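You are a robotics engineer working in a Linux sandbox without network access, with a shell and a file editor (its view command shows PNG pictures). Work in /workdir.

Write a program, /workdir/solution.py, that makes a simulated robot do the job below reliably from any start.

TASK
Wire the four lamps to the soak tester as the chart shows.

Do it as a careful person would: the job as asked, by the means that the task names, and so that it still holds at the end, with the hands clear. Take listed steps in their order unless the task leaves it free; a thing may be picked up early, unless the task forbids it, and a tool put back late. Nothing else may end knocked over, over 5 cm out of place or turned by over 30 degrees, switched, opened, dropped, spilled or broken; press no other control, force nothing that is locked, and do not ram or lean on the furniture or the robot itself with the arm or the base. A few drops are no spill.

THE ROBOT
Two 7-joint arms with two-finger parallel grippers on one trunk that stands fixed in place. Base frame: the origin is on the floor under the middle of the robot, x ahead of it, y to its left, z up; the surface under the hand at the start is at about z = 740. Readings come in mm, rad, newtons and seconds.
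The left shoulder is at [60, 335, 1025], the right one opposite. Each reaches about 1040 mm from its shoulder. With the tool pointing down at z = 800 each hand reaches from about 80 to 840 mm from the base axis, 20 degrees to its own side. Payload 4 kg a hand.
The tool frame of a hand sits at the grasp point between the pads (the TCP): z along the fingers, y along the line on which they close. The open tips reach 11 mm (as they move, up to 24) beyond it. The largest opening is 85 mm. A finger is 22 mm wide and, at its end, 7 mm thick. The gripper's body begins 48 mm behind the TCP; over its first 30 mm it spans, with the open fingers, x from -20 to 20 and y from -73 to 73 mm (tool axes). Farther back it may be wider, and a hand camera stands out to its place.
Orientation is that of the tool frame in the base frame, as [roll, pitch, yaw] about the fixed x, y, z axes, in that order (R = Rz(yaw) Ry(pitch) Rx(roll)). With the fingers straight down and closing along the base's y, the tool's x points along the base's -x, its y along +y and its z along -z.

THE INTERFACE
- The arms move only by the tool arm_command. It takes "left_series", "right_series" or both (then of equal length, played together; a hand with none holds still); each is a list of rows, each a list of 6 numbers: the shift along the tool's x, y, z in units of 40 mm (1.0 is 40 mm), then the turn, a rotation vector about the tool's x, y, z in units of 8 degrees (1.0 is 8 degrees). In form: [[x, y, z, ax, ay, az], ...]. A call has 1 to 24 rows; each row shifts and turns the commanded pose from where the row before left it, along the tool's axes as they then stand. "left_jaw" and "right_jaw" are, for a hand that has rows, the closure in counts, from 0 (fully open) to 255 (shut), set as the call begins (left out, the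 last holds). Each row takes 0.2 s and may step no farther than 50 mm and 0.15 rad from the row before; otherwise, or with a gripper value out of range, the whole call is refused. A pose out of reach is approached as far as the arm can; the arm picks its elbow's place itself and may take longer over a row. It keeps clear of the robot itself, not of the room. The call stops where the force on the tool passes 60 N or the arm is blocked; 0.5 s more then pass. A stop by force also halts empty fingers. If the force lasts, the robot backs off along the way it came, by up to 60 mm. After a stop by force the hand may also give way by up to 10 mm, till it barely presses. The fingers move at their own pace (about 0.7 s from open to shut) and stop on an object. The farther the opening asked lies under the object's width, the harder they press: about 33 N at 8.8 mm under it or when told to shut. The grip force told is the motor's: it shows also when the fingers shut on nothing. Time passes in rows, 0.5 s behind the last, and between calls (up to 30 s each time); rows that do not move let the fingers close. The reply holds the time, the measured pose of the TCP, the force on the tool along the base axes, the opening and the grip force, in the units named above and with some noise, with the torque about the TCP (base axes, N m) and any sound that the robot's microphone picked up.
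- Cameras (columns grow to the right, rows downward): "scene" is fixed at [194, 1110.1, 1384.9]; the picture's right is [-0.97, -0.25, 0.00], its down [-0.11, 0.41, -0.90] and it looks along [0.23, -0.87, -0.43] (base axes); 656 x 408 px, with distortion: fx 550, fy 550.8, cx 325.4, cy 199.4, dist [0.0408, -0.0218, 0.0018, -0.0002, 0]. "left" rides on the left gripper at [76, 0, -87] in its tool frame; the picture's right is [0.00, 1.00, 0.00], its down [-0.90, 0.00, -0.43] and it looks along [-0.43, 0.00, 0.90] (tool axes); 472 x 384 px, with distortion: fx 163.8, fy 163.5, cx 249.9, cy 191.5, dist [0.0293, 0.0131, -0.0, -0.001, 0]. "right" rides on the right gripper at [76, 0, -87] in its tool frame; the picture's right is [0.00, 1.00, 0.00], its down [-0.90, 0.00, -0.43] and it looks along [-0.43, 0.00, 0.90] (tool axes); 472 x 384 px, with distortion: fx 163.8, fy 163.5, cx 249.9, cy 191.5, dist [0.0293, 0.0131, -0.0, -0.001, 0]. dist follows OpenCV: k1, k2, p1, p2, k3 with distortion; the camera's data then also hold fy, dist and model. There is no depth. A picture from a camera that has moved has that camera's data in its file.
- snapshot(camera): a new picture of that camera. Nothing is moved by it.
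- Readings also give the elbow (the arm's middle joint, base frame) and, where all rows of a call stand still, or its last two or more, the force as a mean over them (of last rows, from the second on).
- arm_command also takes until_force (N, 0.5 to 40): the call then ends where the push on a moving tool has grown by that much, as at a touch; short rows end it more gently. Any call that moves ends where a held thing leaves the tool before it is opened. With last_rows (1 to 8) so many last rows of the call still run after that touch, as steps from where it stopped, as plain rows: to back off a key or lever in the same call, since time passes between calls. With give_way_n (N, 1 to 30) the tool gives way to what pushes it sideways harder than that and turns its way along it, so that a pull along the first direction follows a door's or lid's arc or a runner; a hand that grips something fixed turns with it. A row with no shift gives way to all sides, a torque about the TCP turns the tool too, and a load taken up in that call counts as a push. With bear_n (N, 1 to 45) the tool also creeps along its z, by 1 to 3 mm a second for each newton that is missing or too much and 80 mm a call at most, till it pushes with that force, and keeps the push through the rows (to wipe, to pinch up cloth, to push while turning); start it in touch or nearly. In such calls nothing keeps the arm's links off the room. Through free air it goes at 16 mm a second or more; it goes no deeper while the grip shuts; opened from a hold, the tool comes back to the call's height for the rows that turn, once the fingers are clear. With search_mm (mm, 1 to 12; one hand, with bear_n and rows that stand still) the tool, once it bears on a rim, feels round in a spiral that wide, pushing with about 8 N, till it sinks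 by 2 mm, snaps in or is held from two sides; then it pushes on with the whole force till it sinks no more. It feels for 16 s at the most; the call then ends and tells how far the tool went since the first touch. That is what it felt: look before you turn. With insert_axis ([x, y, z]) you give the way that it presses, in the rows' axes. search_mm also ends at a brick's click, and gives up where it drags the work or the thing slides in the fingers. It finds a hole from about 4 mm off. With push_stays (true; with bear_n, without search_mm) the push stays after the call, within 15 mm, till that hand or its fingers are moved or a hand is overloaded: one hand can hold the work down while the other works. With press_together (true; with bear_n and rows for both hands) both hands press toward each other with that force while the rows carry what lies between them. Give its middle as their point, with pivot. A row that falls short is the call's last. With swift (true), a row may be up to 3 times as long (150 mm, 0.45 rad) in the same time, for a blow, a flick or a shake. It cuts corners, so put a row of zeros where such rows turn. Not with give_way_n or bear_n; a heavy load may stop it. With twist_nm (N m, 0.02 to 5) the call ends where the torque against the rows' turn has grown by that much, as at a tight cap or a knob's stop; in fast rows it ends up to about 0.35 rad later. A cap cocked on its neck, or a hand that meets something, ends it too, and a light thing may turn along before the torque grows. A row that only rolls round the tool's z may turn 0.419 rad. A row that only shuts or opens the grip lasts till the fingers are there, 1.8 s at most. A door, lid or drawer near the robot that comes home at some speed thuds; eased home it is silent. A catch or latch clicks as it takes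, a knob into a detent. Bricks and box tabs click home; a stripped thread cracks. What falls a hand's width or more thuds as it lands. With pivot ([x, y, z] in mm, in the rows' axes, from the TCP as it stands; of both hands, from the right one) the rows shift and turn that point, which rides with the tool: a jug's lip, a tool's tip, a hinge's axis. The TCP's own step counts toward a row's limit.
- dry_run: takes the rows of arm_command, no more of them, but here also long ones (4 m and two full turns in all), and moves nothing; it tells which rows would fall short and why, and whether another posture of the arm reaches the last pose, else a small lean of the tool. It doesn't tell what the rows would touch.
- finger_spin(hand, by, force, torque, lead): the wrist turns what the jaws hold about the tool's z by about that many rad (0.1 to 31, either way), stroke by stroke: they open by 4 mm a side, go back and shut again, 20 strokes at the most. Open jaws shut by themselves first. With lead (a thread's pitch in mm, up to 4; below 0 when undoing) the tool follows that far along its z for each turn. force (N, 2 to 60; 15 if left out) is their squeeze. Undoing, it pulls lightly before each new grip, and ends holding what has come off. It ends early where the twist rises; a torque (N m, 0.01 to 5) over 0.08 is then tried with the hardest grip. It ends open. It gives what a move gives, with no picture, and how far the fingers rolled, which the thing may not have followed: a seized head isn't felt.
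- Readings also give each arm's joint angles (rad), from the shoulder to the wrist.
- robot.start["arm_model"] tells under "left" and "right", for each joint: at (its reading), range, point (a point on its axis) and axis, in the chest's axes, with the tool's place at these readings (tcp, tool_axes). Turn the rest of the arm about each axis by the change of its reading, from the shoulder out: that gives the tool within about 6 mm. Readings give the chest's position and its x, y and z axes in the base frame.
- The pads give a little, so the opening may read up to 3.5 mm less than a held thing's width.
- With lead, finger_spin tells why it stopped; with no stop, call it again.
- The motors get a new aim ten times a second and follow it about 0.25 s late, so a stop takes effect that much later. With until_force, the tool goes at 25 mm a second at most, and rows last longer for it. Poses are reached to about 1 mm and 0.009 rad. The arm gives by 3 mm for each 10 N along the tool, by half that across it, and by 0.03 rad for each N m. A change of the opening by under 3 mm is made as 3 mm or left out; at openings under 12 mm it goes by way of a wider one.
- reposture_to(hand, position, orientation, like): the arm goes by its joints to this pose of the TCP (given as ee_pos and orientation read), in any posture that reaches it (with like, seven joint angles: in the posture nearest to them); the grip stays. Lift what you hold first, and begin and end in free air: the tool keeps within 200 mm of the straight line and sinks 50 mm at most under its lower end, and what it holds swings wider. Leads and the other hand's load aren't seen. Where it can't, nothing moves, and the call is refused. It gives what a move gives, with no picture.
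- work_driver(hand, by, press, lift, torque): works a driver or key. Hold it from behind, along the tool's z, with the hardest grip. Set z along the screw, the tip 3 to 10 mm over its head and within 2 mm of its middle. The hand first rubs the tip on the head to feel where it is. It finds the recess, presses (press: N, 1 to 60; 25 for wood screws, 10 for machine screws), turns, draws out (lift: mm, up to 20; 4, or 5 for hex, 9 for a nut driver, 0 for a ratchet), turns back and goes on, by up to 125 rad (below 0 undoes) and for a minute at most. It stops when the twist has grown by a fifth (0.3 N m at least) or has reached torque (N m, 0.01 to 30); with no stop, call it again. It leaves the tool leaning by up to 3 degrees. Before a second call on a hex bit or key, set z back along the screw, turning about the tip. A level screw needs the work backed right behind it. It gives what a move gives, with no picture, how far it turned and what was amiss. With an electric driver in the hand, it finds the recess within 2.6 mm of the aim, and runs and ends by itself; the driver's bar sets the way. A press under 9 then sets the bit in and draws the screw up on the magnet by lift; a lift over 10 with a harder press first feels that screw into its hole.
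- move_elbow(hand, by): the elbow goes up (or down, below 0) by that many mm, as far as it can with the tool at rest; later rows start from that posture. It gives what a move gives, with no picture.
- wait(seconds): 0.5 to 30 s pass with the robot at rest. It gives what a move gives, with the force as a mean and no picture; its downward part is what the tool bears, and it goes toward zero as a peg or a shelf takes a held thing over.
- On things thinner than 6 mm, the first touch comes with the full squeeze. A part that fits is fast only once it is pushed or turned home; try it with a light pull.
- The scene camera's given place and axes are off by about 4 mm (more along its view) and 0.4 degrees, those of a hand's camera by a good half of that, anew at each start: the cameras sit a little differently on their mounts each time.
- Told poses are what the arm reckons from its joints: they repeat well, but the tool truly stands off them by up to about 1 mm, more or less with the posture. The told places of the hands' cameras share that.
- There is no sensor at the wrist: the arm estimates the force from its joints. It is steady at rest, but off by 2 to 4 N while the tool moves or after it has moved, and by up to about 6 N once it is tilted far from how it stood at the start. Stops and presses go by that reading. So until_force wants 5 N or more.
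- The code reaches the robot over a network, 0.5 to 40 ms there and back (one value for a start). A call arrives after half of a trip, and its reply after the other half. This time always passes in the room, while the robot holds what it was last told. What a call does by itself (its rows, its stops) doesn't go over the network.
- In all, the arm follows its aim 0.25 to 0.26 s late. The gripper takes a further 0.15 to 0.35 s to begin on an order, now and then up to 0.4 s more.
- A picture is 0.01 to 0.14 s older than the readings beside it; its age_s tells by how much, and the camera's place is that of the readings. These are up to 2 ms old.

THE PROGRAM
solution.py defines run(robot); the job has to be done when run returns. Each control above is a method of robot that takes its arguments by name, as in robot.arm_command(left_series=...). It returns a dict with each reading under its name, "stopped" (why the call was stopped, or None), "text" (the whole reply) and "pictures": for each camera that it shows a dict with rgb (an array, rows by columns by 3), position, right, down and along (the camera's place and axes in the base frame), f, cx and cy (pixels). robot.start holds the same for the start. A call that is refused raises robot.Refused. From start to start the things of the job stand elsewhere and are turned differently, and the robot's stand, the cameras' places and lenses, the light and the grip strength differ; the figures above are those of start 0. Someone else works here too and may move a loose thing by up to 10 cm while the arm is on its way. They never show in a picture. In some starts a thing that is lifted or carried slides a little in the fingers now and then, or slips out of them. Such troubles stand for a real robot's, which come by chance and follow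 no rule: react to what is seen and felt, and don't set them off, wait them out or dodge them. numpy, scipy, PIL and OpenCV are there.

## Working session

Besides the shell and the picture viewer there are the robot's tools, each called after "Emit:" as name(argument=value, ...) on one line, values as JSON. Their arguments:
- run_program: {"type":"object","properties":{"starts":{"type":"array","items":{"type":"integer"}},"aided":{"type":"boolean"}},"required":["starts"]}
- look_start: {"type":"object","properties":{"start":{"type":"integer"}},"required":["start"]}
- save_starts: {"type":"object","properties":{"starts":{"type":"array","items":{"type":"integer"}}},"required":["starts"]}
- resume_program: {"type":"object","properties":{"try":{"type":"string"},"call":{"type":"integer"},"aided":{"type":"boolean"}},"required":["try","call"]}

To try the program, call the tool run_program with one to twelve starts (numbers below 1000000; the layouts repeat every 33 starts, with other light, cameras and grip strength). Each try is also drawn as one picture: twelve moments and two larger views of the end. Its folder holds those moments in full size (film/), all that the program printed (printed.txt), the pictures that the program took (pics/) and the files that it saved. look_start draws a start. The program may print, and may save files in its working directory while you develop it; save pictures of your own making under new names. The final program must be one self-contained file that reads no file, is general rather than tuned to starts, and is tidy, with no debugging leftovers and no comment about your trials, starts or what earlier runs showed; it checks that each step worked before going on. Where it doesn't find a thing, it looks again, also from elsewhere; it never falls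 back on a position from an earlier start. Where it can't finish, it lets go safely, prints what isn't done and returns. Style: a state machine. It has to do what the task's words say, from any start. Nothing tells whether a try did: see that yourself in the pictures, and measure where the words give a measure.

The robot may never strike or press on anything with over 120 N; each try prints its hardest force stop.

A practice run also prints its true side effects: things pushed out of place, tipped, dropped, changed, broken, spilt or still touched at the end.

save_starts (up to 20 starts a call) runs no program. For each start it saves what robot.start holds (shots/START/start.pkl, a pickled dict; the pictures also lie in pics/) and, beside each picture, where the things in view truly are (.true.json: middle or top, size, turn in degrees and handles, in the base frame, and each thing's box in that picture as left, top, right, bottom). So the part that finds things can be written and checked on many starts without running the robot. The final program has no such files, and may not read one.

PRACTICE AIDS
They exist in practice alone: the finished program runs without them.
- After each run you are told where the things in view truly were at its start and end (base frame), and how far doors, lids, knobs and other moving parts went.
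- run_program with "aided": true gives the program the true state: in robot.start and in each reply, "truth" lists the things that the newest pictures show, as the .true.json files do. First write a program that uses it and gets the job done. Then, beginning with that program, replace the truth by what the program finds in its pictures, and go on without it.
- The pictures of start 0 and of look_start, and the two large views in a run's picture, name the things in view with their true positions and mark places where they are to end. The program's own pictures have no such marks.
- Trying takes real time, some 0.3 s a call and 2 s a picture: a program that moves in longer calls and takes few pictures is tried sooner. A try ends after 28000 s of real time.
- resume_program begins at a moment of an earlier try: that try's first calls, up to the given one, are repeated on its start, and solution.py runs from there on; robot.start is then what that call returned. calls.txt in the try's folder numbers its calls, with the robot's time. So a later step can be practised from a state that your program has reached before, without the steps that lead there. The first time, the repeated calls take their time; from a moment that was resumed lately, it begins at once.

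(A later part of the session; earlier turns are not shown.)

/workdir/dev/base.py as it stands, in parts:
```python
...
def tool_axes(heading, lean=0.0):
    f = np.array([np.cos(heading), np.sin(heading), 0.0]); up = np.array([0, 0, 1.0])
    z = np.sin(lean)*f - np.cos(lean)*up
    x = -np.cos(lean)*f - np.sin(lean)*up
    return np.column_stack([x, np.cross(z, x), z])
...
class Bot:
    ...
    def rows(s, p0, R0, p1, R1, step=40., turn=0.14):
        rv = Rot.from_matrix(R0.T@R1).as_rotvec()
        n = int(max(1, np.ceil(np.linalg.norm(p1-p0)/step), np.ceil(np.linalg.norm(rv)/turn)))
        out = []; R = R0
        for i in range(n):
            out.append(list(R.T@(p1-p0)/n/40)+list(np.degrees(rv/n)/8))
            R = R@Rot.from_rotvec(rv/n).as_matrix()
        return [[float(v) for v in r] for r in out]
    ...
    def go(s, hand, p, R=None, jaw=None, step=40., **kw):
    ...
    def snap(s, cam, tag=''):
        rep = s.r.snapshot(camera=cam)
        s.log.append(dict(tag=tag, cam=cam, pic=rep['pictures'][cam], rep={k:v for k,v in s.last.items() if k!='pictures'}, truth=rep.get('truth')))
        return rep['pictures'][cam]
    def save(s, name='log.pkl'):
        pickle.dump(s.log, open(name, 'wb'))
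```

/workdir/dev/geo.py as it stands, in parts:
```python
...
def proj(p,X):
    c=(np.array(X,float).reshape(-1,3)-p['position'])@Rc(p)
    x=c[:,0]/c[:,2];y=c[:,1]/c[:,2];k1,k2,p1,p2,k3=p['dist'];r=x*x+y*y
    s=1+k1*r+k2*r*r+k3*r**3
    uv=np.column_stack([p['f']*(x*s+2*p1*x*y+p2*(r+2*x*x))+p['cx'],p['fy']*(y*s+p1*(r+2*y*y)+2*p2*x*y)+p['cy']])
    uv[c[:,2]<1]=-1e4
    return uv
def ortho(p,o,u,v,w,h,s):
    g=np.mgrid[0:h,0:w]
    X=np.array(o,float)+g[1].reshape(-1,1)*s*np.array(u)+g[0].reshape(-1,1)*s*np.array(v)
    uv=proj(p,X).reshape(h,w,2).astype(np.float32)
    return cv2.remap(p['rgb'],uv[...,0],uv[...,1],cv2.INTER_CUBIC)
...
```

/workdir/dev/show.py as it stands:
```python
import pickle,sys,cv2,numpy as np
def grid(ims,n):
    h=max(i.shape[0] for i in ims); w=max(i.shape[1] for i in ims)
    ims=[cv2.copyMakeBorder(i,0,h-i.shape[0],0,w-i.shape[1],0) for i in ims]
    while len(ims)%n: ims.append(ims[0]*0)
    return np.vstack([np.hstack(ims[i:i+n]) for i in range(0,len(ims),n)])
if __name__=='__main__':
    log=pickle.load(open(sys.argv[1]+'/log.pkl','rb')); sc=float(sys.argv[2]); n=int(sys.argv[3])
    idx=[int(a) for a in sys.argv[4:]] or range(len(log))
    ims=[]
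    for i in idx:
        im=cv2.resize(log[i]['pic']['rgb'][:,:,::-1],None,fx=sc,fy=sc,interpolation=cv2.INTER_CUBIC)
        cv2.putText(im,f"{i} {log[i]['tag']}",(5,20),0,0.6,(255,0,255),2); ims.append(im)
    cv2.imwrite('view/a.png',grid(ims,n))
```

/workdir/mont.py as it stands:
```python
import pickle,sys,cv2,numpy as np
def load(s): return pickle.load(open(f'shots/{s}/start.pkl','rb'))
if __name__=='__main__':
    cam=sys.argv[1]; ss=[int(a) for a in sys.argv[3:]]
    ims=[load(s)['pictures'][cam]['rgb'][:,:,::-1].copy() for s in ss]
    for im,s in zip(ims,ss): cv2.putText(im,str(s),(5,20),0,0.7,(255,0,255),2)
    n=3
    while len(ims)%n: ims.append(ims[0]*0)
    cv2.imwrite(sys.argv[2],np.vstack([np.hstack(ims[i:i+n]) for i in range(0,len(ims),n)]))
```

```bash
cd /workdir && cat > dev/t3.py <<'E'
import pickle,sys,json,glob; sys.path.insert(0,'dev'); sys.path.insert(0,'.')
from geo import *
from show import grid
def ticks(im,s,step=20):
    im=im[:,:,::-1].copy(); o=im.copy()
    for k in range(0,im.shape[1],int(step/s)): cv2.line(o,(k,0),(k,9999),(0,255,255))
    for k in range(0,im.shape[0],int(step/s)): cv2.line(o,(0,k),(9999,k),(0,255,255))
    return cv2.addWeighted(im,.8,o,.2,0)
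log=pickle.load(open(sorted(glob.glob('runs/*'))[-1]+'/log.pkl','rb'))
ims=[]
for i in (0,2,4):
    p=log[i]['rep']['right_ee_pos']; print(p,log[i]['pic']['position'])
    im=ortho(log[i]['pic'],[p[0]+120,p[1],p[2]+200],[-1,0,0],[0,0,-1],480,480,.5)
    ims.append(ticks((255*(im/255)**.6).astype(np.uint8),.5))
log=pickle.load(open('runs/003_start0/log.pkl','rb'))
a=ticks(ortho(log[2]['pic'],[575,340,880],[0,-1,0],[0,0,-1],1440,300,.5),.5)
cv2.imwrite('view/a.png',np.vstack([grid(ims,3),a]))
E
python3 dev/t3.py
```

```text
[450.2, -129.8, 999.3] [ 450.3  116.9 1014.5]
[450.0, -129.2, 999.9] [ 449.9  117.  1014.9]
[449.9, -129.2, 999.4] [ 449.9  117.  1014.9]
```

View /workdir/view/a.png

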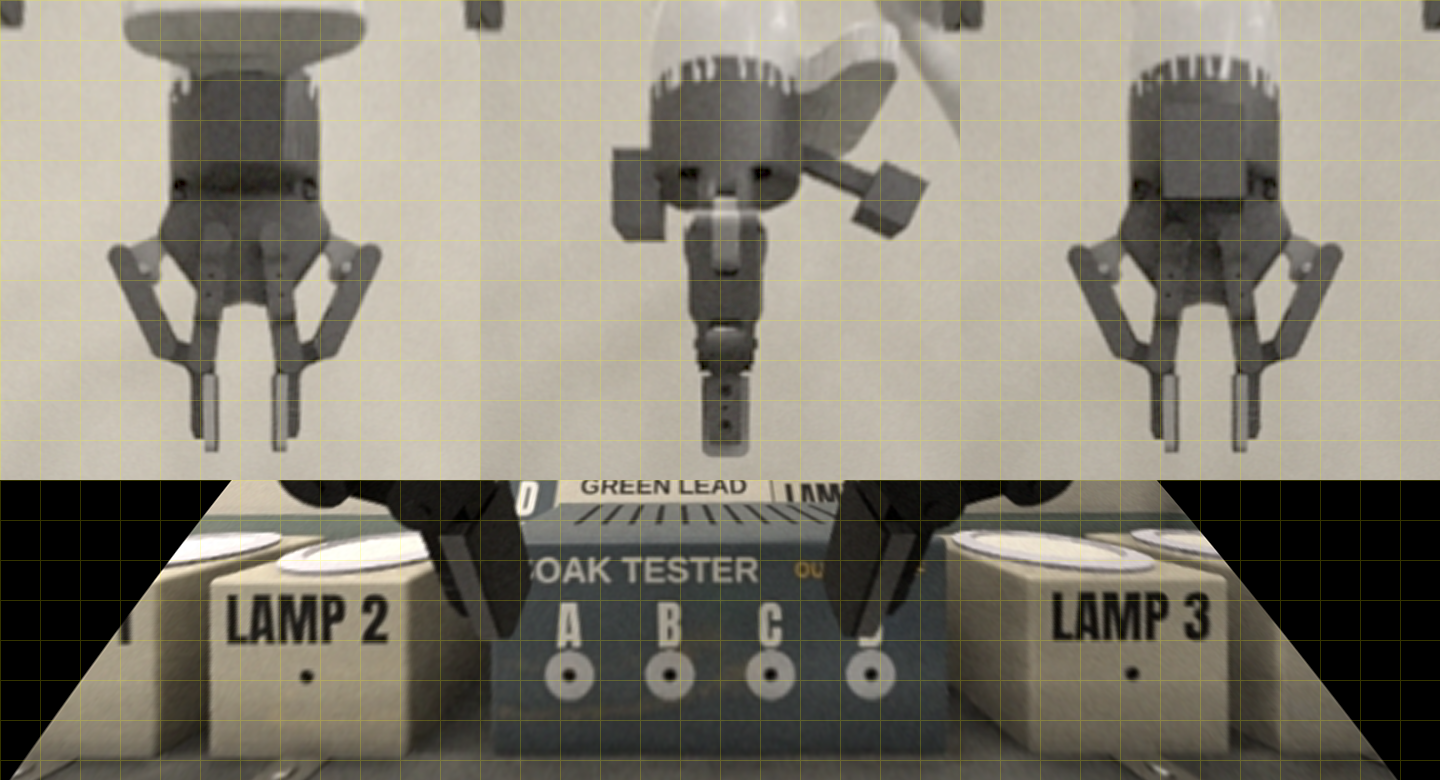

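```bash
cd /workdir && grep "^{" runs/006_start0/printed.txt | cut -c1-700 | head -1; cat > dev/t4.py <<'E'
import pickle,sys,json,glob,time; sys.path.insert(0,'dev'); sys.path.insert(0,'.')
from geo import *
from show import grid
from mont import load
# (depth, along, height, brightness)
M=[]
for c in (330,205,-205,-330):
    for d,a in ((50,0),(25,0),(75,0),(50,28),(50,-28)): M.append((d,c+a,92,2.0))
    for a in (-38,0,38): M.append((0,c+a,15,1.3)); M.append((-25,c+a+15,0,1.0))
for a in (-100,-50,0,50,100):
    M+= [(0,a,15,.6),(-25,a,0,1.),(15,a,106,1.),(100,a,106,1.),(0,a,50,.6)]
for a in (-75,-25,25,75): M+=[(0,a-7,42,1.2),(0,a+7,42,1.2)]
for a in (400,-400): M+=[(50,a,92,.9),(0,a,15,1.)]
M=np.array(M)
def score(pics,P):
    c,s=np.cos(P[:,2:3]),np.sin(P[:,2:3])
    X=np.stack([P[:,:1]+c*M[:,0]-s*M[:,1],P[:,1:2]+s*M[:,0]+c*M[:,1],740+M[:,2]+0*c],-1)
    tot=0
    for p,g in pics:
        uv=proj(p,X).reshape(len(P),-1,2).astype(np.float32)
        v=cv2.remap(g,uv[...,0],uv[...,1],cv2.INTER_LINEAR)
        ok=v>.42
        tot=tot+(ok*(np.clip(v,.5,1.8)-1.15)*(M[:,3]-1.15)).sum(1)
    return tot
ims=[];rows={}
for s in range(33):
    d=load(s);t=time.time()
    pics=[]
    for c in ('left','right','scene'):
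        p=d['pictures'][c];o=ortho(p,[400,-300,740],[0,1,0],[1,0,0],120,24,5).reshape(-1,3); w=np.median(o[o.sum(1)>0],0)
        pics.append((p,cv2.GaussianBlur((p['rgb']/w)[...,:2].mean(2).astype(np.float32),(0,0),1)))
    P=np.mgrid[450:900:15,-240:241:15,-20:21:5].reshape(3,-1).T*[1,1,np.pi/180]
    b=P[np.argmax(score(pics,P))]
    for k in (1,.3):
        P=b+np.mgrid[-5:6,-5:6,-5:6].reshape(3,-1).T*[4*k,4*k,k*np.pi/180]
        sc=score(pics,P);b=P[np.argmax(sc)]
    th={}
    for c in ('scene','left','right'):
        for q in json.load(open(f'shots/{s}/pics/000_{c}.true.json'))['things']:
            if 'plug' in q['name']: th[(q['name'],tuple(q['centre']))]=q
    R=np.array([[np.cos(b[2]),np.sin(b[2])],[-np.sin(b[2]),np.cos(b[2])]])
    print(s,np.round(b[:2]),round(np.degrees(b[2]),1),round(sc.max(),1),' '.join('%s(%.0f,%.0f)'%(k[0][0],*(R@(np.array(k[1][:2])-b[:2]))) for k in sorted(th)))
    rows[s]=b
    if s%3==0:
        ims.append(ortho(d['pictures']['left'],np.r_[b[:2]+R[0]*150+R[1]*420,832],np.r_[-R[1],0],np.r_[-R[0],0],840,200,1)[:,:,::-1])
pickle.dump(rows,open('dev/rows.pkl','wb'))
cv2.imwrite('view/a.png',grid(ims,2))
E
python3 dev/t4.py
```

```text
{'stopped': None, 'text': 'right hand would fall short: row 2, 3 (row 2: joint 6, 7 at its end (1 is at the shoulder); short by 2.0 mm and 0.628 rad; no clear posture reaches the last pose from here)', 'right hand would fall short': 'row 2, 3 (row 2: joint 6, 7 at its end (1 is at the shoulder); short by 2.0 mm and 0.628 rad; no clear posture reaches the last pose from here)', 'truth': [{'name': 'red lead', 'centre': [285.0, 332.0, 742.0], 'corners': [[353.0, 213.0, 746.0], [262.0, 448.0, 742.0], [231.0, 438.0, 742.0], [305.0, 197.0, 746.0]], 'top_z': 746.0}, {'name': 'red plug', 'centre': [313.0, 176.0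, 746.0], 'size': [13.0, 13.0, 50.0], 'yaw': -148.0, 'tilt': 90, 'foot_top_z': [740.0, 753
0 [585. -17.] -1.1 35.2 b(-172,-168) b(-127,-148) g(-225,-22) g(-175,-20) r(-275,188) r(-229,205) y(-112,-4) y(-66,-25)
1 [636.  23.] -1.7 42.8 b(-99,-109) b(-49,-106) g(-190,-6) g(-140,-9) r(-293,12) r(-248,35) y(-140,137) y(-91,151)
2 [631. -61.] -0.7 40.7 b(-99,-7) b(-53,-24) g(-197,-68) g(-160,-78) r(-312,68) r(-262,73) y(-171,65) y(-122,74)
3 [578. -32.] -0.3 41.4 b(-146,-84) b(-98,-68) g(-179,-205) g(-130,-208) r(-156,12) r(-107,2) y(-127,166) y(-77,172)
4 [725. -69.] 0.3 38.1 b(-113,-157) b(-64,-147) g(-237,-99) g(-187,-91) r(-243,26) r(-194,31) y(-106,54) y(-59,72)
5 [680. -70.] 1.3 40.2 b(-149,-174) b(-99,-193) g(-293,-105) g(-249,-79) r(-250,192) r(-201,184) y(-190,53) y(-152,21)
6 [578. -14.] -0.7 37.5 b(-97,-99) b(-47,-103) g(-185,13) g(-140,-9) r(-179,209) r(-129,209) y(-96,103) y(-56,132)
7 [686.  81.] -0.9 41.4 b(-97,-6) b(-49,-24) g(-281,-164) g(-235,-137) r(-252,206) r(-203,216) y(-215,28) y(-170,8)
8 [687.  22.] -1.7 41.4 b(-97,-144) b(-52,-121) g(-287,-81) g(-238,-68) r(-269,47) r(-223,68) y(-193,-12) y(-151,-38)
9 [727. -65.] -2.0 40.8 b(-133,-122) b(-85,-115) g(-244,-141) g(-196,-158) r(-268,124) r(-221,139) y(-161,76) y(-113,84)
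10 [674.  77.] -3.3 42.5 b(-65,-158) b(-20,-183) g(-223,-242) g(-182,-223) r(-212,9) r(-162,1) y(-198,81) y(-148,87)
11 [680. -55.] -1.7 37.0 b(-95,-76) b(-47,-93) g(-251,-207) g(-204,-220) r(-240,144) r(-201,175) y(-172,34) y(-122,31)
12 [681.  30.] 0.5 39.8 b(-80,-133) b(-37,-139) g(-191,-81) g(-143,-93) r(-257,4) r(-212,28) y(-132,166) y(-90,193)
13 [629.  33.] 1.0 39.0 b(-174,-94) b(-138,-129) g(-306,-64) g(-258,-58) r(-260,123) r(-211,137) y(-152,131) y(-103,141)
14 [637. -22.] -0.9 41.5 b(-140,-86) b(-90,-88) g(-246,-162) g(-196,-155) r(-209,-6) r(-162,12) y(-158,132) y(-118,163)
15 [680.  82.] 0.3 42.7 b(-191,-79) b(-143,-66) g(-293,-153) g(-246,-137) r(-186,1) r(-139,17) y(-165,145) y(-118,132)
16 [581. -72.] 0.0 35.7 b(-134,-7) b(-94,-36) g(-298,-118) g(-245,-107) r(-302,50) r(-257,72) y(-166,136) y(-123,110)
17 [633. -21.] 0.6 43.6 b(-163,-175) b(-114,-160) g(-297,-106) g(-252,-86) r(-244,186) r(-205,217) y(-165,55) y(-116,65)
18 [673.  28.] 0.3 41.6 b(-138,-49) b(-89,-40) g(-237,-151) g(-187,-153) r(-280,123) r(-233,107) y(-114,89) y(-64,89)
19 [630.  30.] -1.3 36.9 b(-59,-122) b(-18,-153) g(-167,3) g(-118,14) r(-298,136) r(-253,115) y(-177,88) y(-128,82)
20 [635. -17.] -0.6 39.6 b(-142,5) b(-93,-3) g(-262,-124) g(-219,-150) r(-302,84) r(-254,100) y(-186,85) y(-139,102)
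21 [725. -79.] 1.7 37.4 b(-73,-104) b(-24,-91) g(-271,-113) g(-232,-144) r(-241,27) r(-192,33) y(-105,107) y(-58,123)
22 [628.  36.] 0.3 40.9 b(-182,-136) b(-134,-121) g(-230,-1) g(-181,10) r(-280,206) r(-237,182) y(-111,175) y(-62,162)
23 [570. -15.] -3.6 37.4 b(-73,-136) b(-27,-118) g(-296,-40) g(-247,-32) r(-182,-29) r(-134,-16) y(-117,123) y(-73,100)
24 [578. -70.] 1.0 42.0 b(-137,-72) b(-92,-50) g(-258,-134) g(-213,-156) r(-263,27) r(-213,28) y(-137,174) y(-94,149)
25 [683.  76.] -0.7 42.4 b(-221,-19) b(-173,-7) g(-187,-111) g(-139,-128) r(-263,45) r(-213,49) y(-156,100) y(-106,109)
26 [738.  79.] -0.3 39.1 b(-137,-167) b(-94,-140) g(-238,-123) g(-190,-110) r(-290,80) r(-245,59) y(-193,66) y(-139,89)
27 [ 723. -122.] 2.0 39.9 b(-127,-166) b(-82,-188) g(-301,-101) g(-252,-112) r(-261,7) r(-211,8) y(-89,17) y(-42,-1)
28 [576.  77.] -3.3 39.3 b(-139,-161) b(-91,-145) g(-231,-207) g(-183,-221) r(-175,7) r(-128,-9) y(-115,171) y(-65,170)
29 [ 682. -122.] 0.3 39.9 b(-91,-131) b(-46,-108) g(-276,-91) g(-232,-68) r(-161,-9) r(-114,7) y(-108,157) y(-65,182)
30 [626. -77.] -1.1 40.8 b(-158,-51) b(-113,-72) g(-275,-113) g(-230,-92) r(-269,116) r(-227,142) y(-95,108) y(-45,114)
31 [626.  31.] 0.7 36.2 b(-131,-59) b(-87,-83) g(-288,-1) g(-241,-18) r(-232,177) r(-182,172) y(-114,34) y(-73,5)
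32 [684. -73.] -0.3 42.5 b(-144,-192) b(-94,-187) g(-193,-95) g(-143,-100) r(-187,206) r(-138,213) y(-194,20) y(-149,41)
```

View /workdir/view/a.png

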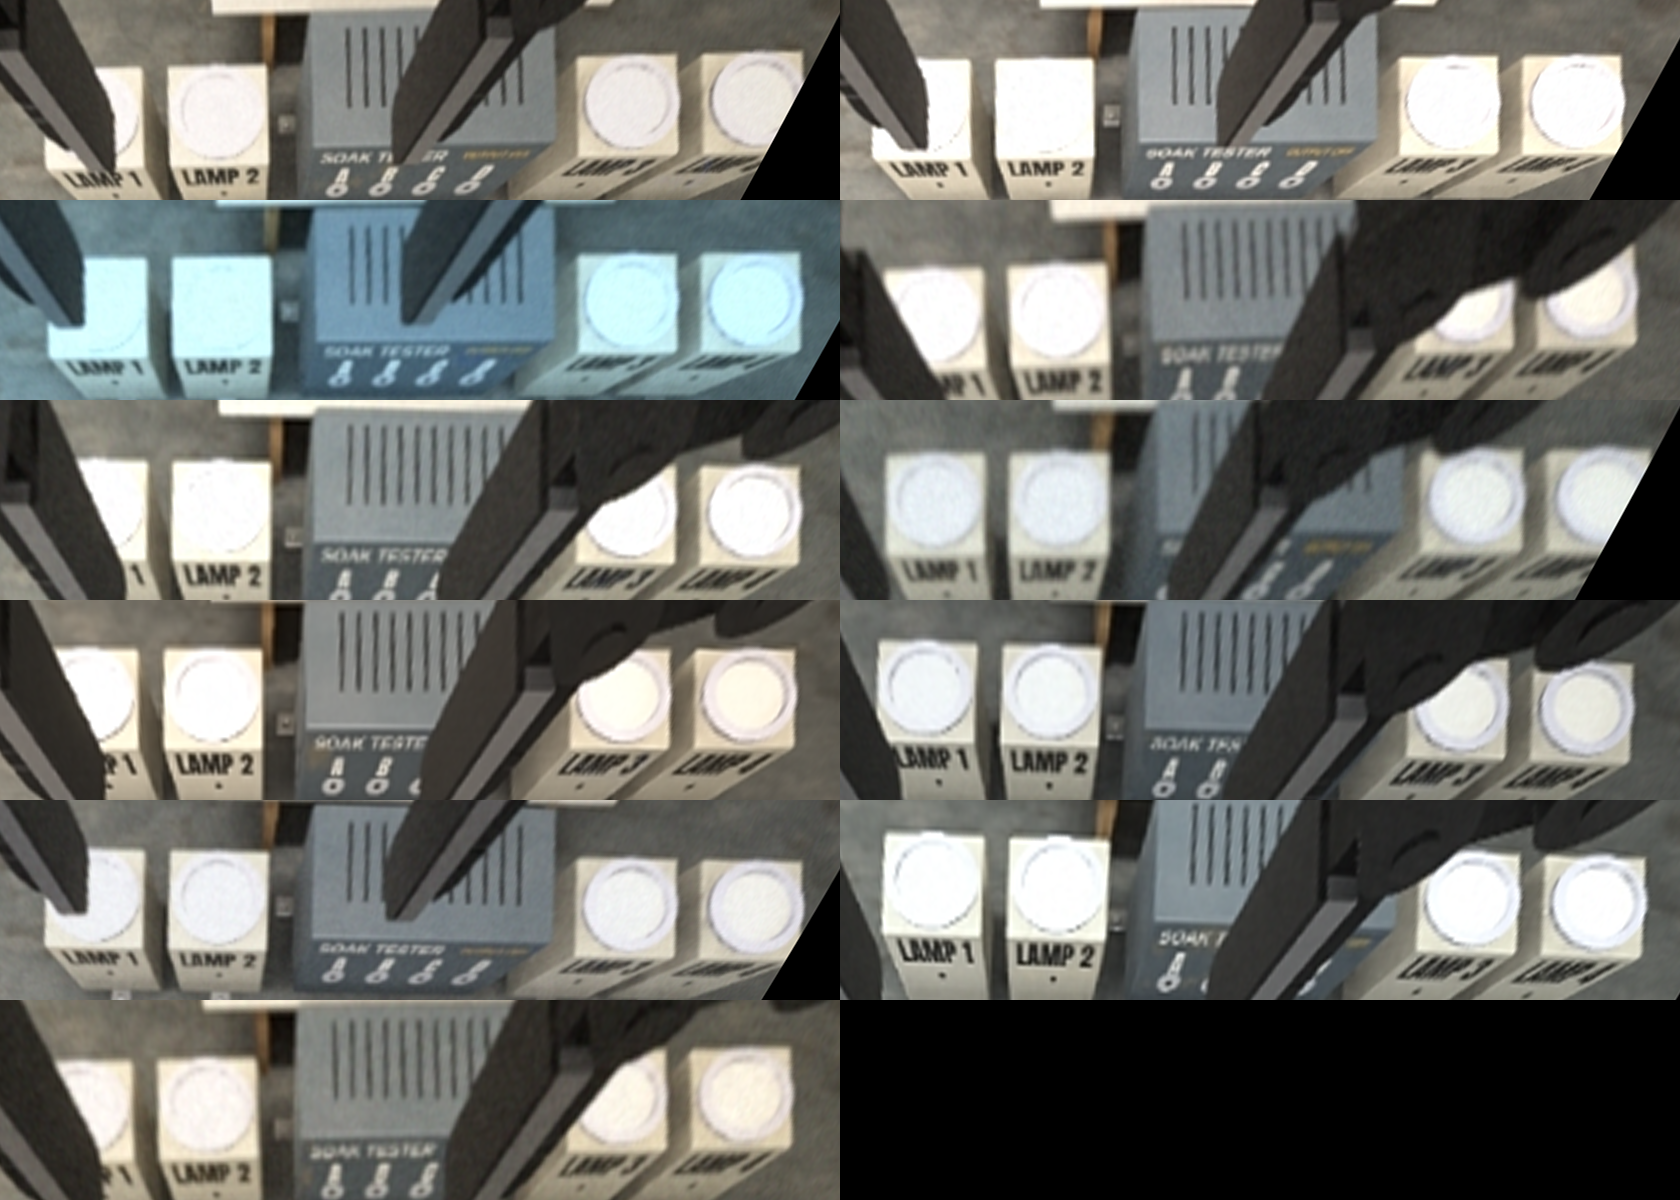

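```bash
cd /workdir && cat dev/base.py > solution.py; cat >> solution.py <<'E'
def run(robot):
    b=Bot(robot); d=np.radians
    def J(h): print('   J',b.last[h+'_joint angles'],b.last[h+'_elbow'])
    def dry(h,poses):
        rows=[];p0,R0=b.aim[h]
        for p,R in poses:
            p=np.array(p,float);rows+=b.rows(p0,R0,p,R,400,1.0);p0,R0=p,R
        t=time.time();r=robot.dry_run(**{h+'_series':rows});return r['text'][:170]+' %d rows %.1fs'%(len(rows),time.time()-t)
    for h,s in (('left',1),('right',-1)):
        for p,R in ((None,None),([520,s*260,1020],tool_axes(-s*d(25),d(40))),([520,s*260,1020],tool_axes(-s*d(30),d(50)))):
            if p: b.go(h,p,R)
            J(h)
            q=np.array(b.last[h+'_joint angles']); q[4]-=np.sign(q[4])*np.pi; q[5]*=-1; q[6]-=np.sign(q[6])*np.pi
            try:
                b.last=robot.reposture_to(hand=h,position=b.last[h+'_ee_pos'],orientation=b.last[h+'_orientation'],like=[float(v) for v in q]); J(h); print(b.last['clock'],b.last['stopped']); break
            except robot.Refused as e: print('refused',e)
        b.go(h,[400,s*400,1000],tool_axes(0,0)); J(h)
    b.snap('scene')
    for h,s in (('left',1),('right',-1)):
        for p,hd in (([450,s*100,850],90),([450,s*100,850],140),([450,s*100,850],0),([450,s*100,850],-90),([450,s*100,850],-140),([300,s*200,850],-90),([300,s*200,850],0),([300,s*200,850],90),([520,s*400,820],0),([520,-s*100,820],0),([420,-s*150,820],s*90),([400,s*400,1000],0)):
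            print(hd,dry(h,[(p,tool_axes(d(hd),d(15)))]))
            b.go(h,p,tool_axes(d(hd),d(15))); J(h)
    b.snap('scene')
    b.save()
E
```

```text
(no output)
```

Emit:
run_program(starts=[0], aided=true)

```text
start 0: the program ran to its end; ended at 103 s after 54 calls; force stops 0; side effects: none; picture: runs/007_start0/film.png
truly, at the start (base frame, mm): red lead middle [285.0, 332.0, 742.0]; red plug middle [313.0, 176.0, 746.0], turned -148.0 degrees; red plug middle [360.0, 192.0, 746.0], turned -151.0 degrees; blue lead middle [493.0, -317.0, 742.0]; blue plug middle [409.0, -182.0, 746.0], turned -83.0 degrees; blue plug middle [455.0, -163.0, 746.0], turned -119.0 degrees; yellow lead middle [520.0, 122.0, 742.0]; yellow plug middle [473.0, -19.0, 746.0], turned 38.0 degrees; yellow plug middle [518.0, -41.0, 746.0], turned 64.0 degrees; green lead middle [355.0, -187.0, 742.0]; green plug middle [359.0, -35.0, 746.0], turned 96.0 degrees; green plug middle [409.0, -34.0, 746.0], turned 70.0 degrees
truly, at the end (base frame, mm): red lead middle [285.0, 332.0, 742.0]; red plug middle [313.0, 176.0, 746.0], turned -148.0 degrees; red plug middle [360.0, 192.0, 746.0], turned -151.0 degrees; blue lead middle [493.0, -317.0, 742.0]; blue plug middle [409.0, -182.0, 746.0], turned -83.0 degrees; blue plug middle [455.0, -163.0, 746.0], turned -119.0 degrees; yellow lead middle [520.0, 122.0, 742.0]; yellow plug middle [473.0, -19.0, 746.0], turned 38.0 degrees; yellow plug middle [518.0, -41.0, 746.0], turned 64.0 degrees; green lead middle [355.0, -187.0, 742.0]; green plug middle [359.0, -35.0, 746.0], turned 96.0 degrees; green plug middle [409.0, -34.0, 746.0], turned 70.0 degrees
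.3] gap 85.2 gf 0.0 stop None
       err [ 0.7 -0.1  0.6] [0.1 0.1 0.5]
   J [0.532, 0.387, -0.232, 2.208, -2.744, -0.778, -2.634] [198.0, -255.1, 1415.0]
0 every row is in reach 2 rows 0.3s
[87.7 rt 1.2] right n=12 jaw None {} pos [300.4, -200.7, 849.9] F [0.5, -2.3, -2.0] gap 85.2 gf 0.1 stop None
       err [ 0.4 -0.7 -0.1] [-0.1  0.1  0.2]
   J [0.298, 0.227, -0.438, 2.527, -2.225, -0.337, -1.574] [149.0, -308.9, 1434.9]
90 right hand would fall short: row 1 (row 1: joint 4 at its end (1 is at the shoulder); short by 2.0 mm and 0.471 rad; another posture of the arm reaches the last pose) 2 rows 0.1s
[89.9 rt 1.0] right n=12 jaw None {} pos [302.1, -199.7, 852.0] F [0.4, -1.0, -1.9] gap 85.2 gf 0.2 stop None
      > right hand out of reach, approached as far as the arm can: row 3 (row 3: joint 4 at its end (1 is at the shoulder); short by 2.0 mm and 0.07 rad)
       err [2.1 0.3 2. ] [ -0.2   0.2 -71.1]
   J [-0.466, 0.688, -1.504, 2.532, -1.803, -0.857, -1.71] [289.0, -458.1, 1354.1]
0 every row is in reach 1 rows 0.3s
[92.2 rt 1.0] right n=8 jaw None {} pos [520.0, -400.6, 819.8] F [-0.3, -0.3, -2.0] gap 85.2 gf 0.1 stop None
       err [ 0.  -0.6 -0.2] [-0.2 -0.   0. ]
   J [-0.935, 1.007, -1.276, 2.007, -1.759, -0.955, -1.009] [261.0, -620.0, 1255.0]
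0 every row is in reach 2 rows 0.1s
[95.3 rt 1.3] right n=13 jaw None {} pos [520.9, 100.6, 817.5] F [0.7, -0.2, -3.0] gap 85.2 gf 0.2 stop None
       err [ 0.9  0.6 -2.5] [-0.4  0.2 -0.1]
   J [0.367, 1.162, -1.127, 1.297, -1.834, -1.293, -1.569] [422.0, -201.0, 1197.1]
-90 every row is in reach 2 rows 0.3s
[98.2 rt 1.2] right n=12 jaw None {} pos [420.2, 150.9, 818.4] F [0.1, 0.0, -0.4] gap 85.2 gf 0.0 stop None
       err [ 0.2  0.9 -1.6] [-0.2 -0.2 -0. ]
   J [0.733, 1.23, -0.922, 0.813, -2.217, -1.644, -2.937] [359.2, -72.0, 1170.1]
0 every row is in reach 2 rows 0.1s
[102.6 rt 1.7] right n=15 jaw None {} pos [400.9, -358.4, 989.1] F [-0.6, -1.6, -1.7] gap 85.2 gf 0.0 stop stopped in row 15 (right hand): the arm was blocked (upper arm on something outside); the commanded pose is now the measured one
      > the right upper arm leant on something, up to 43 N
      > hardest press of base, trunk or arm so far: 42 N
      > stops so far: 1
      > stopped in row 15 (right hand): the arm was blocked (upper arm on something outside); the commanded pose is now the measured one
       err [  0.9  41.6 -10.9] [-0.6  0.  -5.3]
   J [-1.14, 0.89, -2.004, 2.098, -2.108, -1.45, -1.21] [182.0, -630.0, 1294.1]
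```

```bash
cd /workdir && d=$(ls -d runs/* | tail -1); grep -v "^ *err" $d/printed.txt | sed -e 's/jaw None {} //' -e 's/ F .*stop None//' | cut -c1-250
```

```text
   J [-0.03, 0.326, -0.656, 1.511, 0.201, 1.372, 2.503] [190.9, 341.0, 1425.1]
   J [-0.016, 0.325, -0.641, 1.511, -2.943, -1.374, -0.639] [190.0, 338.9, 1425.0]
15.4 None
[17.5 rt 1.1] left n=7 pos [399.3, 399.9, 999.6]
   J [-0.602, 0.175, -0.464, 1.847, -3.054, -1.14, 0.108] [113.9, 375.0, 1440.1]
   J [-0.229, 0.333, -0.88, 1.532, 0.26, 1.4, 2.475] [188.0, -367.9, 1424.1]
   J [-0.225, 0.326, -0.871, 1.536, -2.889, -1.396, -0.663] [185.8, -367.0, 1425.1]
30.8 None
[32.5 rt 1.1] right n=6 pos [399.8, -400.4, 1000.4]
   J [-0.833, 0.215, -0.749, 1.838, -2.985, -1.15, 0.035] [111.9, -398.0, 1437.0]
90 every row is in reach 2 rows 0.1s
[35.9 rt 1.3] left n=12 pos [450.0, 99.5, 849.7]
   J [0.567, 0.682, -0.171, 1.609, -2.787, -1.063, -2.485] [286.1, 193.1, 1352.0]
140 every row is in reach 1 rows 0.1s
[37.8 rt 0.8] left n=7 pos [450.0, 100.0, 850.2]
   J [0.518, 0.733, -0.066, 1.485, -3.056, -1.185, -3.06] [307.0, 194.9, 1338.2]
0 every row is in reach 3 rows 0.3s
[42.0 rt 1.6] left n=18 pos [450.0, 99.8, 850.3]
   J [0.243, 0.553, -0.555, 1.991, -2.304, -0.627, -1.382] [273.0, 283.9, 1385.0]
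-90 every row is in reach 2 rows 0.1s
[45.0 rt 1.2] left n=12 pos [450.4, 99.7, 850.3]
   J [-0.351, 0.923, -1.222, 1.878, -2.25, -0.86, 0.354] [368.2, 452.9, 1282.9]
-140 every row is in reach 1 rows 0.3s
[47.0 rt 0.8] left n=7 pos [449.4, 99.6, 849.5]
   J [-0.288, 1.147, -1.388, 1.641, -2.243, -1.279, 1.234] [421.9, 448.0, 1204.0]
-90 every row is in reach 1 rows 0.1s
[48.9 rt 0.8] left n=7 pos [299.3, 199.6, 849.8]
   J [-0.738, 0.71, -1.382, 2.412, -2.227, -0.609, 0.255] [252.0, 519.1, 1348.0]
0 left hand would fall short: row 2 (row 2: joint 4 at its end (1 is at the shoulder); short by 2.0 mm and 0.733 rad; another posture of the arm reaches the last pose) 2 rows 0.2s
[51.4 rt 1.1] left n=12 pos [300.9, 198.8, 851.0]
      > left hand out of reach, approached as far as the arm can: row 7 (row 7: joint 4 at its end (1 is at the shoulder); short by 2.0 mm and 0.07 rad)
   J [-0.609, 0.691, -1.497, 2.527, -1.831, -0.724, -1.164] [268.9, 489.8, 1352.9]
90 every row is in reach 3 rows 0.3s
[55.3 rt 1.6] left n=17 pos [300.1, 200.1, 850.0]
   J [0.141, 0.501, -0.77, 2.196, -2.478, -0.911, -2.957] [257.0, 309.0, 1396.2]
0 every row is in reach 2 rows 0.1s
[58.4 rt 1.3] left n=12 pos [520.0, 400.2, 820.2]
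   J [-0.901, 0.906, -1.145, 2.007, -1.848, -0.81, -0.953] [255.9, 591.9, 1288.9]
0 every row is in reach 2 rows 0.3s
[62.3 rt 1.5] left n=13 pos [520.3, -100.2, 821.1]
   J [0.391, 1.098, -1.014, 1.311, -1.929, -1.206, -1.548] [406.9, 196.0, 1221.0]
90 every row is in reach 2 rows 0.1s
[65.2 rt 1.1] left n=12 pos [420.8, -149.6, 820.8]
   J [0.754, 1.185, -0.791, 0.833, -2.33, -1.592, -2.906] [347.9, 70.0, 1188.1]
0 every row is in reach 2 rows 0.3s
[68.9 rt 1.5] left n=15 pos [400.2, 400.5, 1000.8]
   J [-1.325, 0.887, -2.011, 2.051, -2.161, -1.408, -0.901] [124.8, 646.0, 1295.2]
90 every row is in reach 2 rows 0.1s
[72.0 rt 1.2] right n=12 pos [450.5, -100.2, 850.2]
   J [-0.284, 0.801, -1.035, 1.881, -2.459, -0.737, 0.538] [344.2, -422.0, 1322.1]
140 every row is in reach 1 rows 0.3s
[73.9 rt 0.8] right n=7 pos [450.5, -99.9, 850.6]
   J [-0.264, 1.04, -1.239, 1.639, -2.381, -1.173, 1.347] [404.9, -432.9, 1243.0]
0 every row is in reach 3 rows 0.1s
[78.0 rt 1.6] right n=18 pos [450.4, -99.4, 849.9]
   J [0.473, 0.496, -0.222, 1.998, -2.585, -0.511, -1.129] [239.9, -244.0, 1395.9]
-90 every row is in reach 2 rows 0.3s
[80.9 rt 1.2] right n=12 pos [450.4, -100.3, 850.7]
   J [0.616, 0.672, -0.082, 1.613, -2.852, -1.047, -2.426] [276.3, -182.9, 1354.1]
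-140 every row is in reach 1 rows 0.1s
[82.8 rt 0.8] right n=7 pos [450.8, -100.1, 850.8]
   J [0.52, 0.733, -0.065, 1.48, -3.056, -1.19, -3.06] [306.9, -195.0, 1338.0]
-90 every row is in reach 1 rows 0.1s
[84.7 rt 0.8] right n=7 pos [300.7, -200.1, 850.6]
   J [0.532, 0.387, -0.232, 2.208, -2.744, -0.778, -2.634] [198.0, -255.1, 1415.0]
0 every row is in reach 2 rows 0.3s
[87.7 rt 1.2] right n=12 pos [300.4, -200.7, 849.9]
   J [0.298, 0.227, -0.438, 2.527, -2.225, -0.337, -1.574] [149.0, -308.9, 1434.9]
90 right hand would fall short: row 1 (row 1: joint 4 at its end (1 is at the shoulder); short by 2.0 mm and 0.471 rad; another posture of the arm reaches the last pose) 2 rows 0.1s
[89.9 rt 1.0] right n=12 pos [302.1, -199.7, 852.0]
      > right hand out of reach, approached as far as the arm can: row 3 (row 3: joint 4 at its end (1 is at the shoulder); short by 2.0 mm and 0.07 rad)
   J [-0.466, 0.688, -1.504, 2.532, -1.803, -0.857, -1.71] [289.0, -458.1, 1354.1]
0 every row is in reach 1 rows 0.3s
[92.2 rt 1.0] right n=8 pos [520.0, -400.6, 819.8]
   J [-0.935, 1.007, -1.276, 2.007, -1.759, -0.955, -1.009] [261.0, -620.0, 1255.0]
0 every row is in reach 2 rows 0.1s
[95.3 rt 1.3] right n=13 pos [520.9, 100.6, 817.5]
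   J [0.367, 1.162, -1.127, 1.297, -1.834, -1.293, -1.569] [422.0, -201.0, 1197.1]
-90 every row is in reach 2 rows 0.3s
[98.2 rt 1.2] right n=12 pos [420.2, 150.9, 818.4]
   J [0.733, 1.23, -0.922, 0.813, -2.217, -1.644, -2.937] [359.2, -72.0, 1170.1]
0 every row is in reach 2 rows 0.1s
[102.6 rt 1.7] right n=15 pos [400.9, -358.4, 989.1] F [-0.6, -1.6, -1.7] gap 85.2 gf 0.0 stop stopped in row 15 (right hand): the arm was blocked (upper arm on something outside); the commanded pose is now the measured one
      > the right upper arm leant on something, up to 43 N
      > hardest press of base, trunk or arm so far: 42 N
      > stops so far: 1
      > stopped in row 15 (right hand): the arm was blocked (upper arm on something outside); the commanded pose is now the measured one
   J [-1.14, 0.89, -2.004, 2.098, -2.108, -1.45, -1.21] [182.0, -630.0, 1294.1]
```

View /workdir/runs/007_start0/film.png

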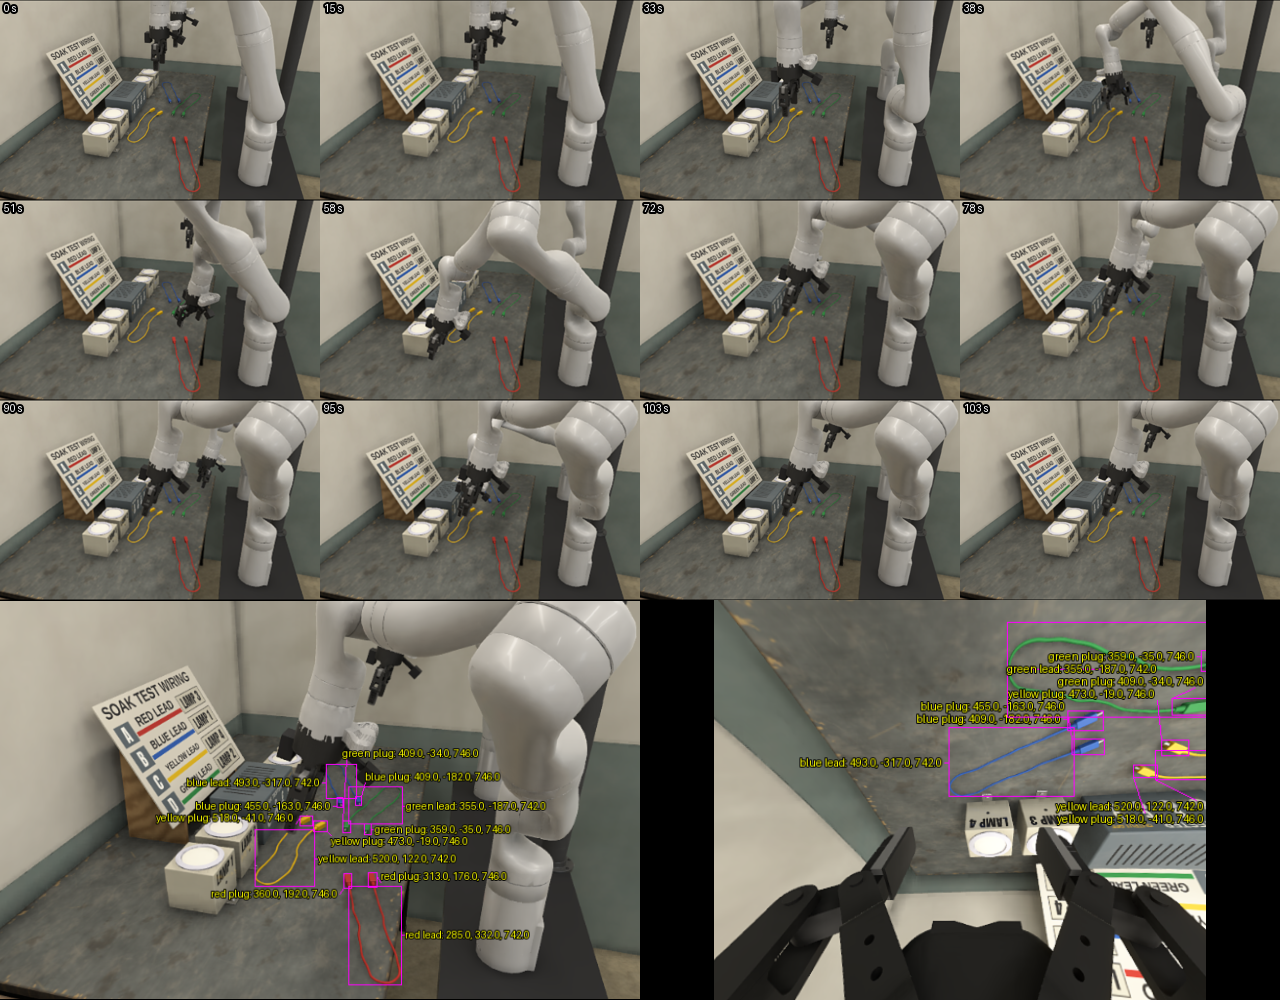

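```bash
cd /workdir && cat > dev/t5.py <<'E'
import pickle,sys,json,glob,time; sys.path.insert(0,'dev'); sys.path.insert(0,'.')
from geo import *
from show import grid
from mont import load
rows=pickle.load(open('dev/rows.pkl','rb'))
ims=[]
for s,c in ((0,'right'),(28,'right'),(12,'scene'),(27,'right'),(7,'left'),(26,'right')):
    d=load(s); b=rows[s]; x=round((b[0]-577)/50)*50+577; y=round((b[1]+20)/50)*50-20
    im=ortho(d['pictures'][c],[x+300,y+900,740],[0,-1,0],[-1,0,0],900,400,2)[:,:,::-1].copy()
    for k in range(0,900,50): cv2.line(im,(k,190),(k,210),(0,255,255)); cv2.putText(im,str(900-2*k),(k,190),0,.35,(0,255,255))
    for k in range(0,400,25): cv2.line(im,(440,k),(460,k),(0,255,255)); cv2.putText(im,str(300-2*k),(462,k),0,.35,(0,255,255))
    ims.append(im)
cv2.imwrite('view/a.png',grid(ims,2))
E
python3 dev/t5.py
```

```text
(no output)
```

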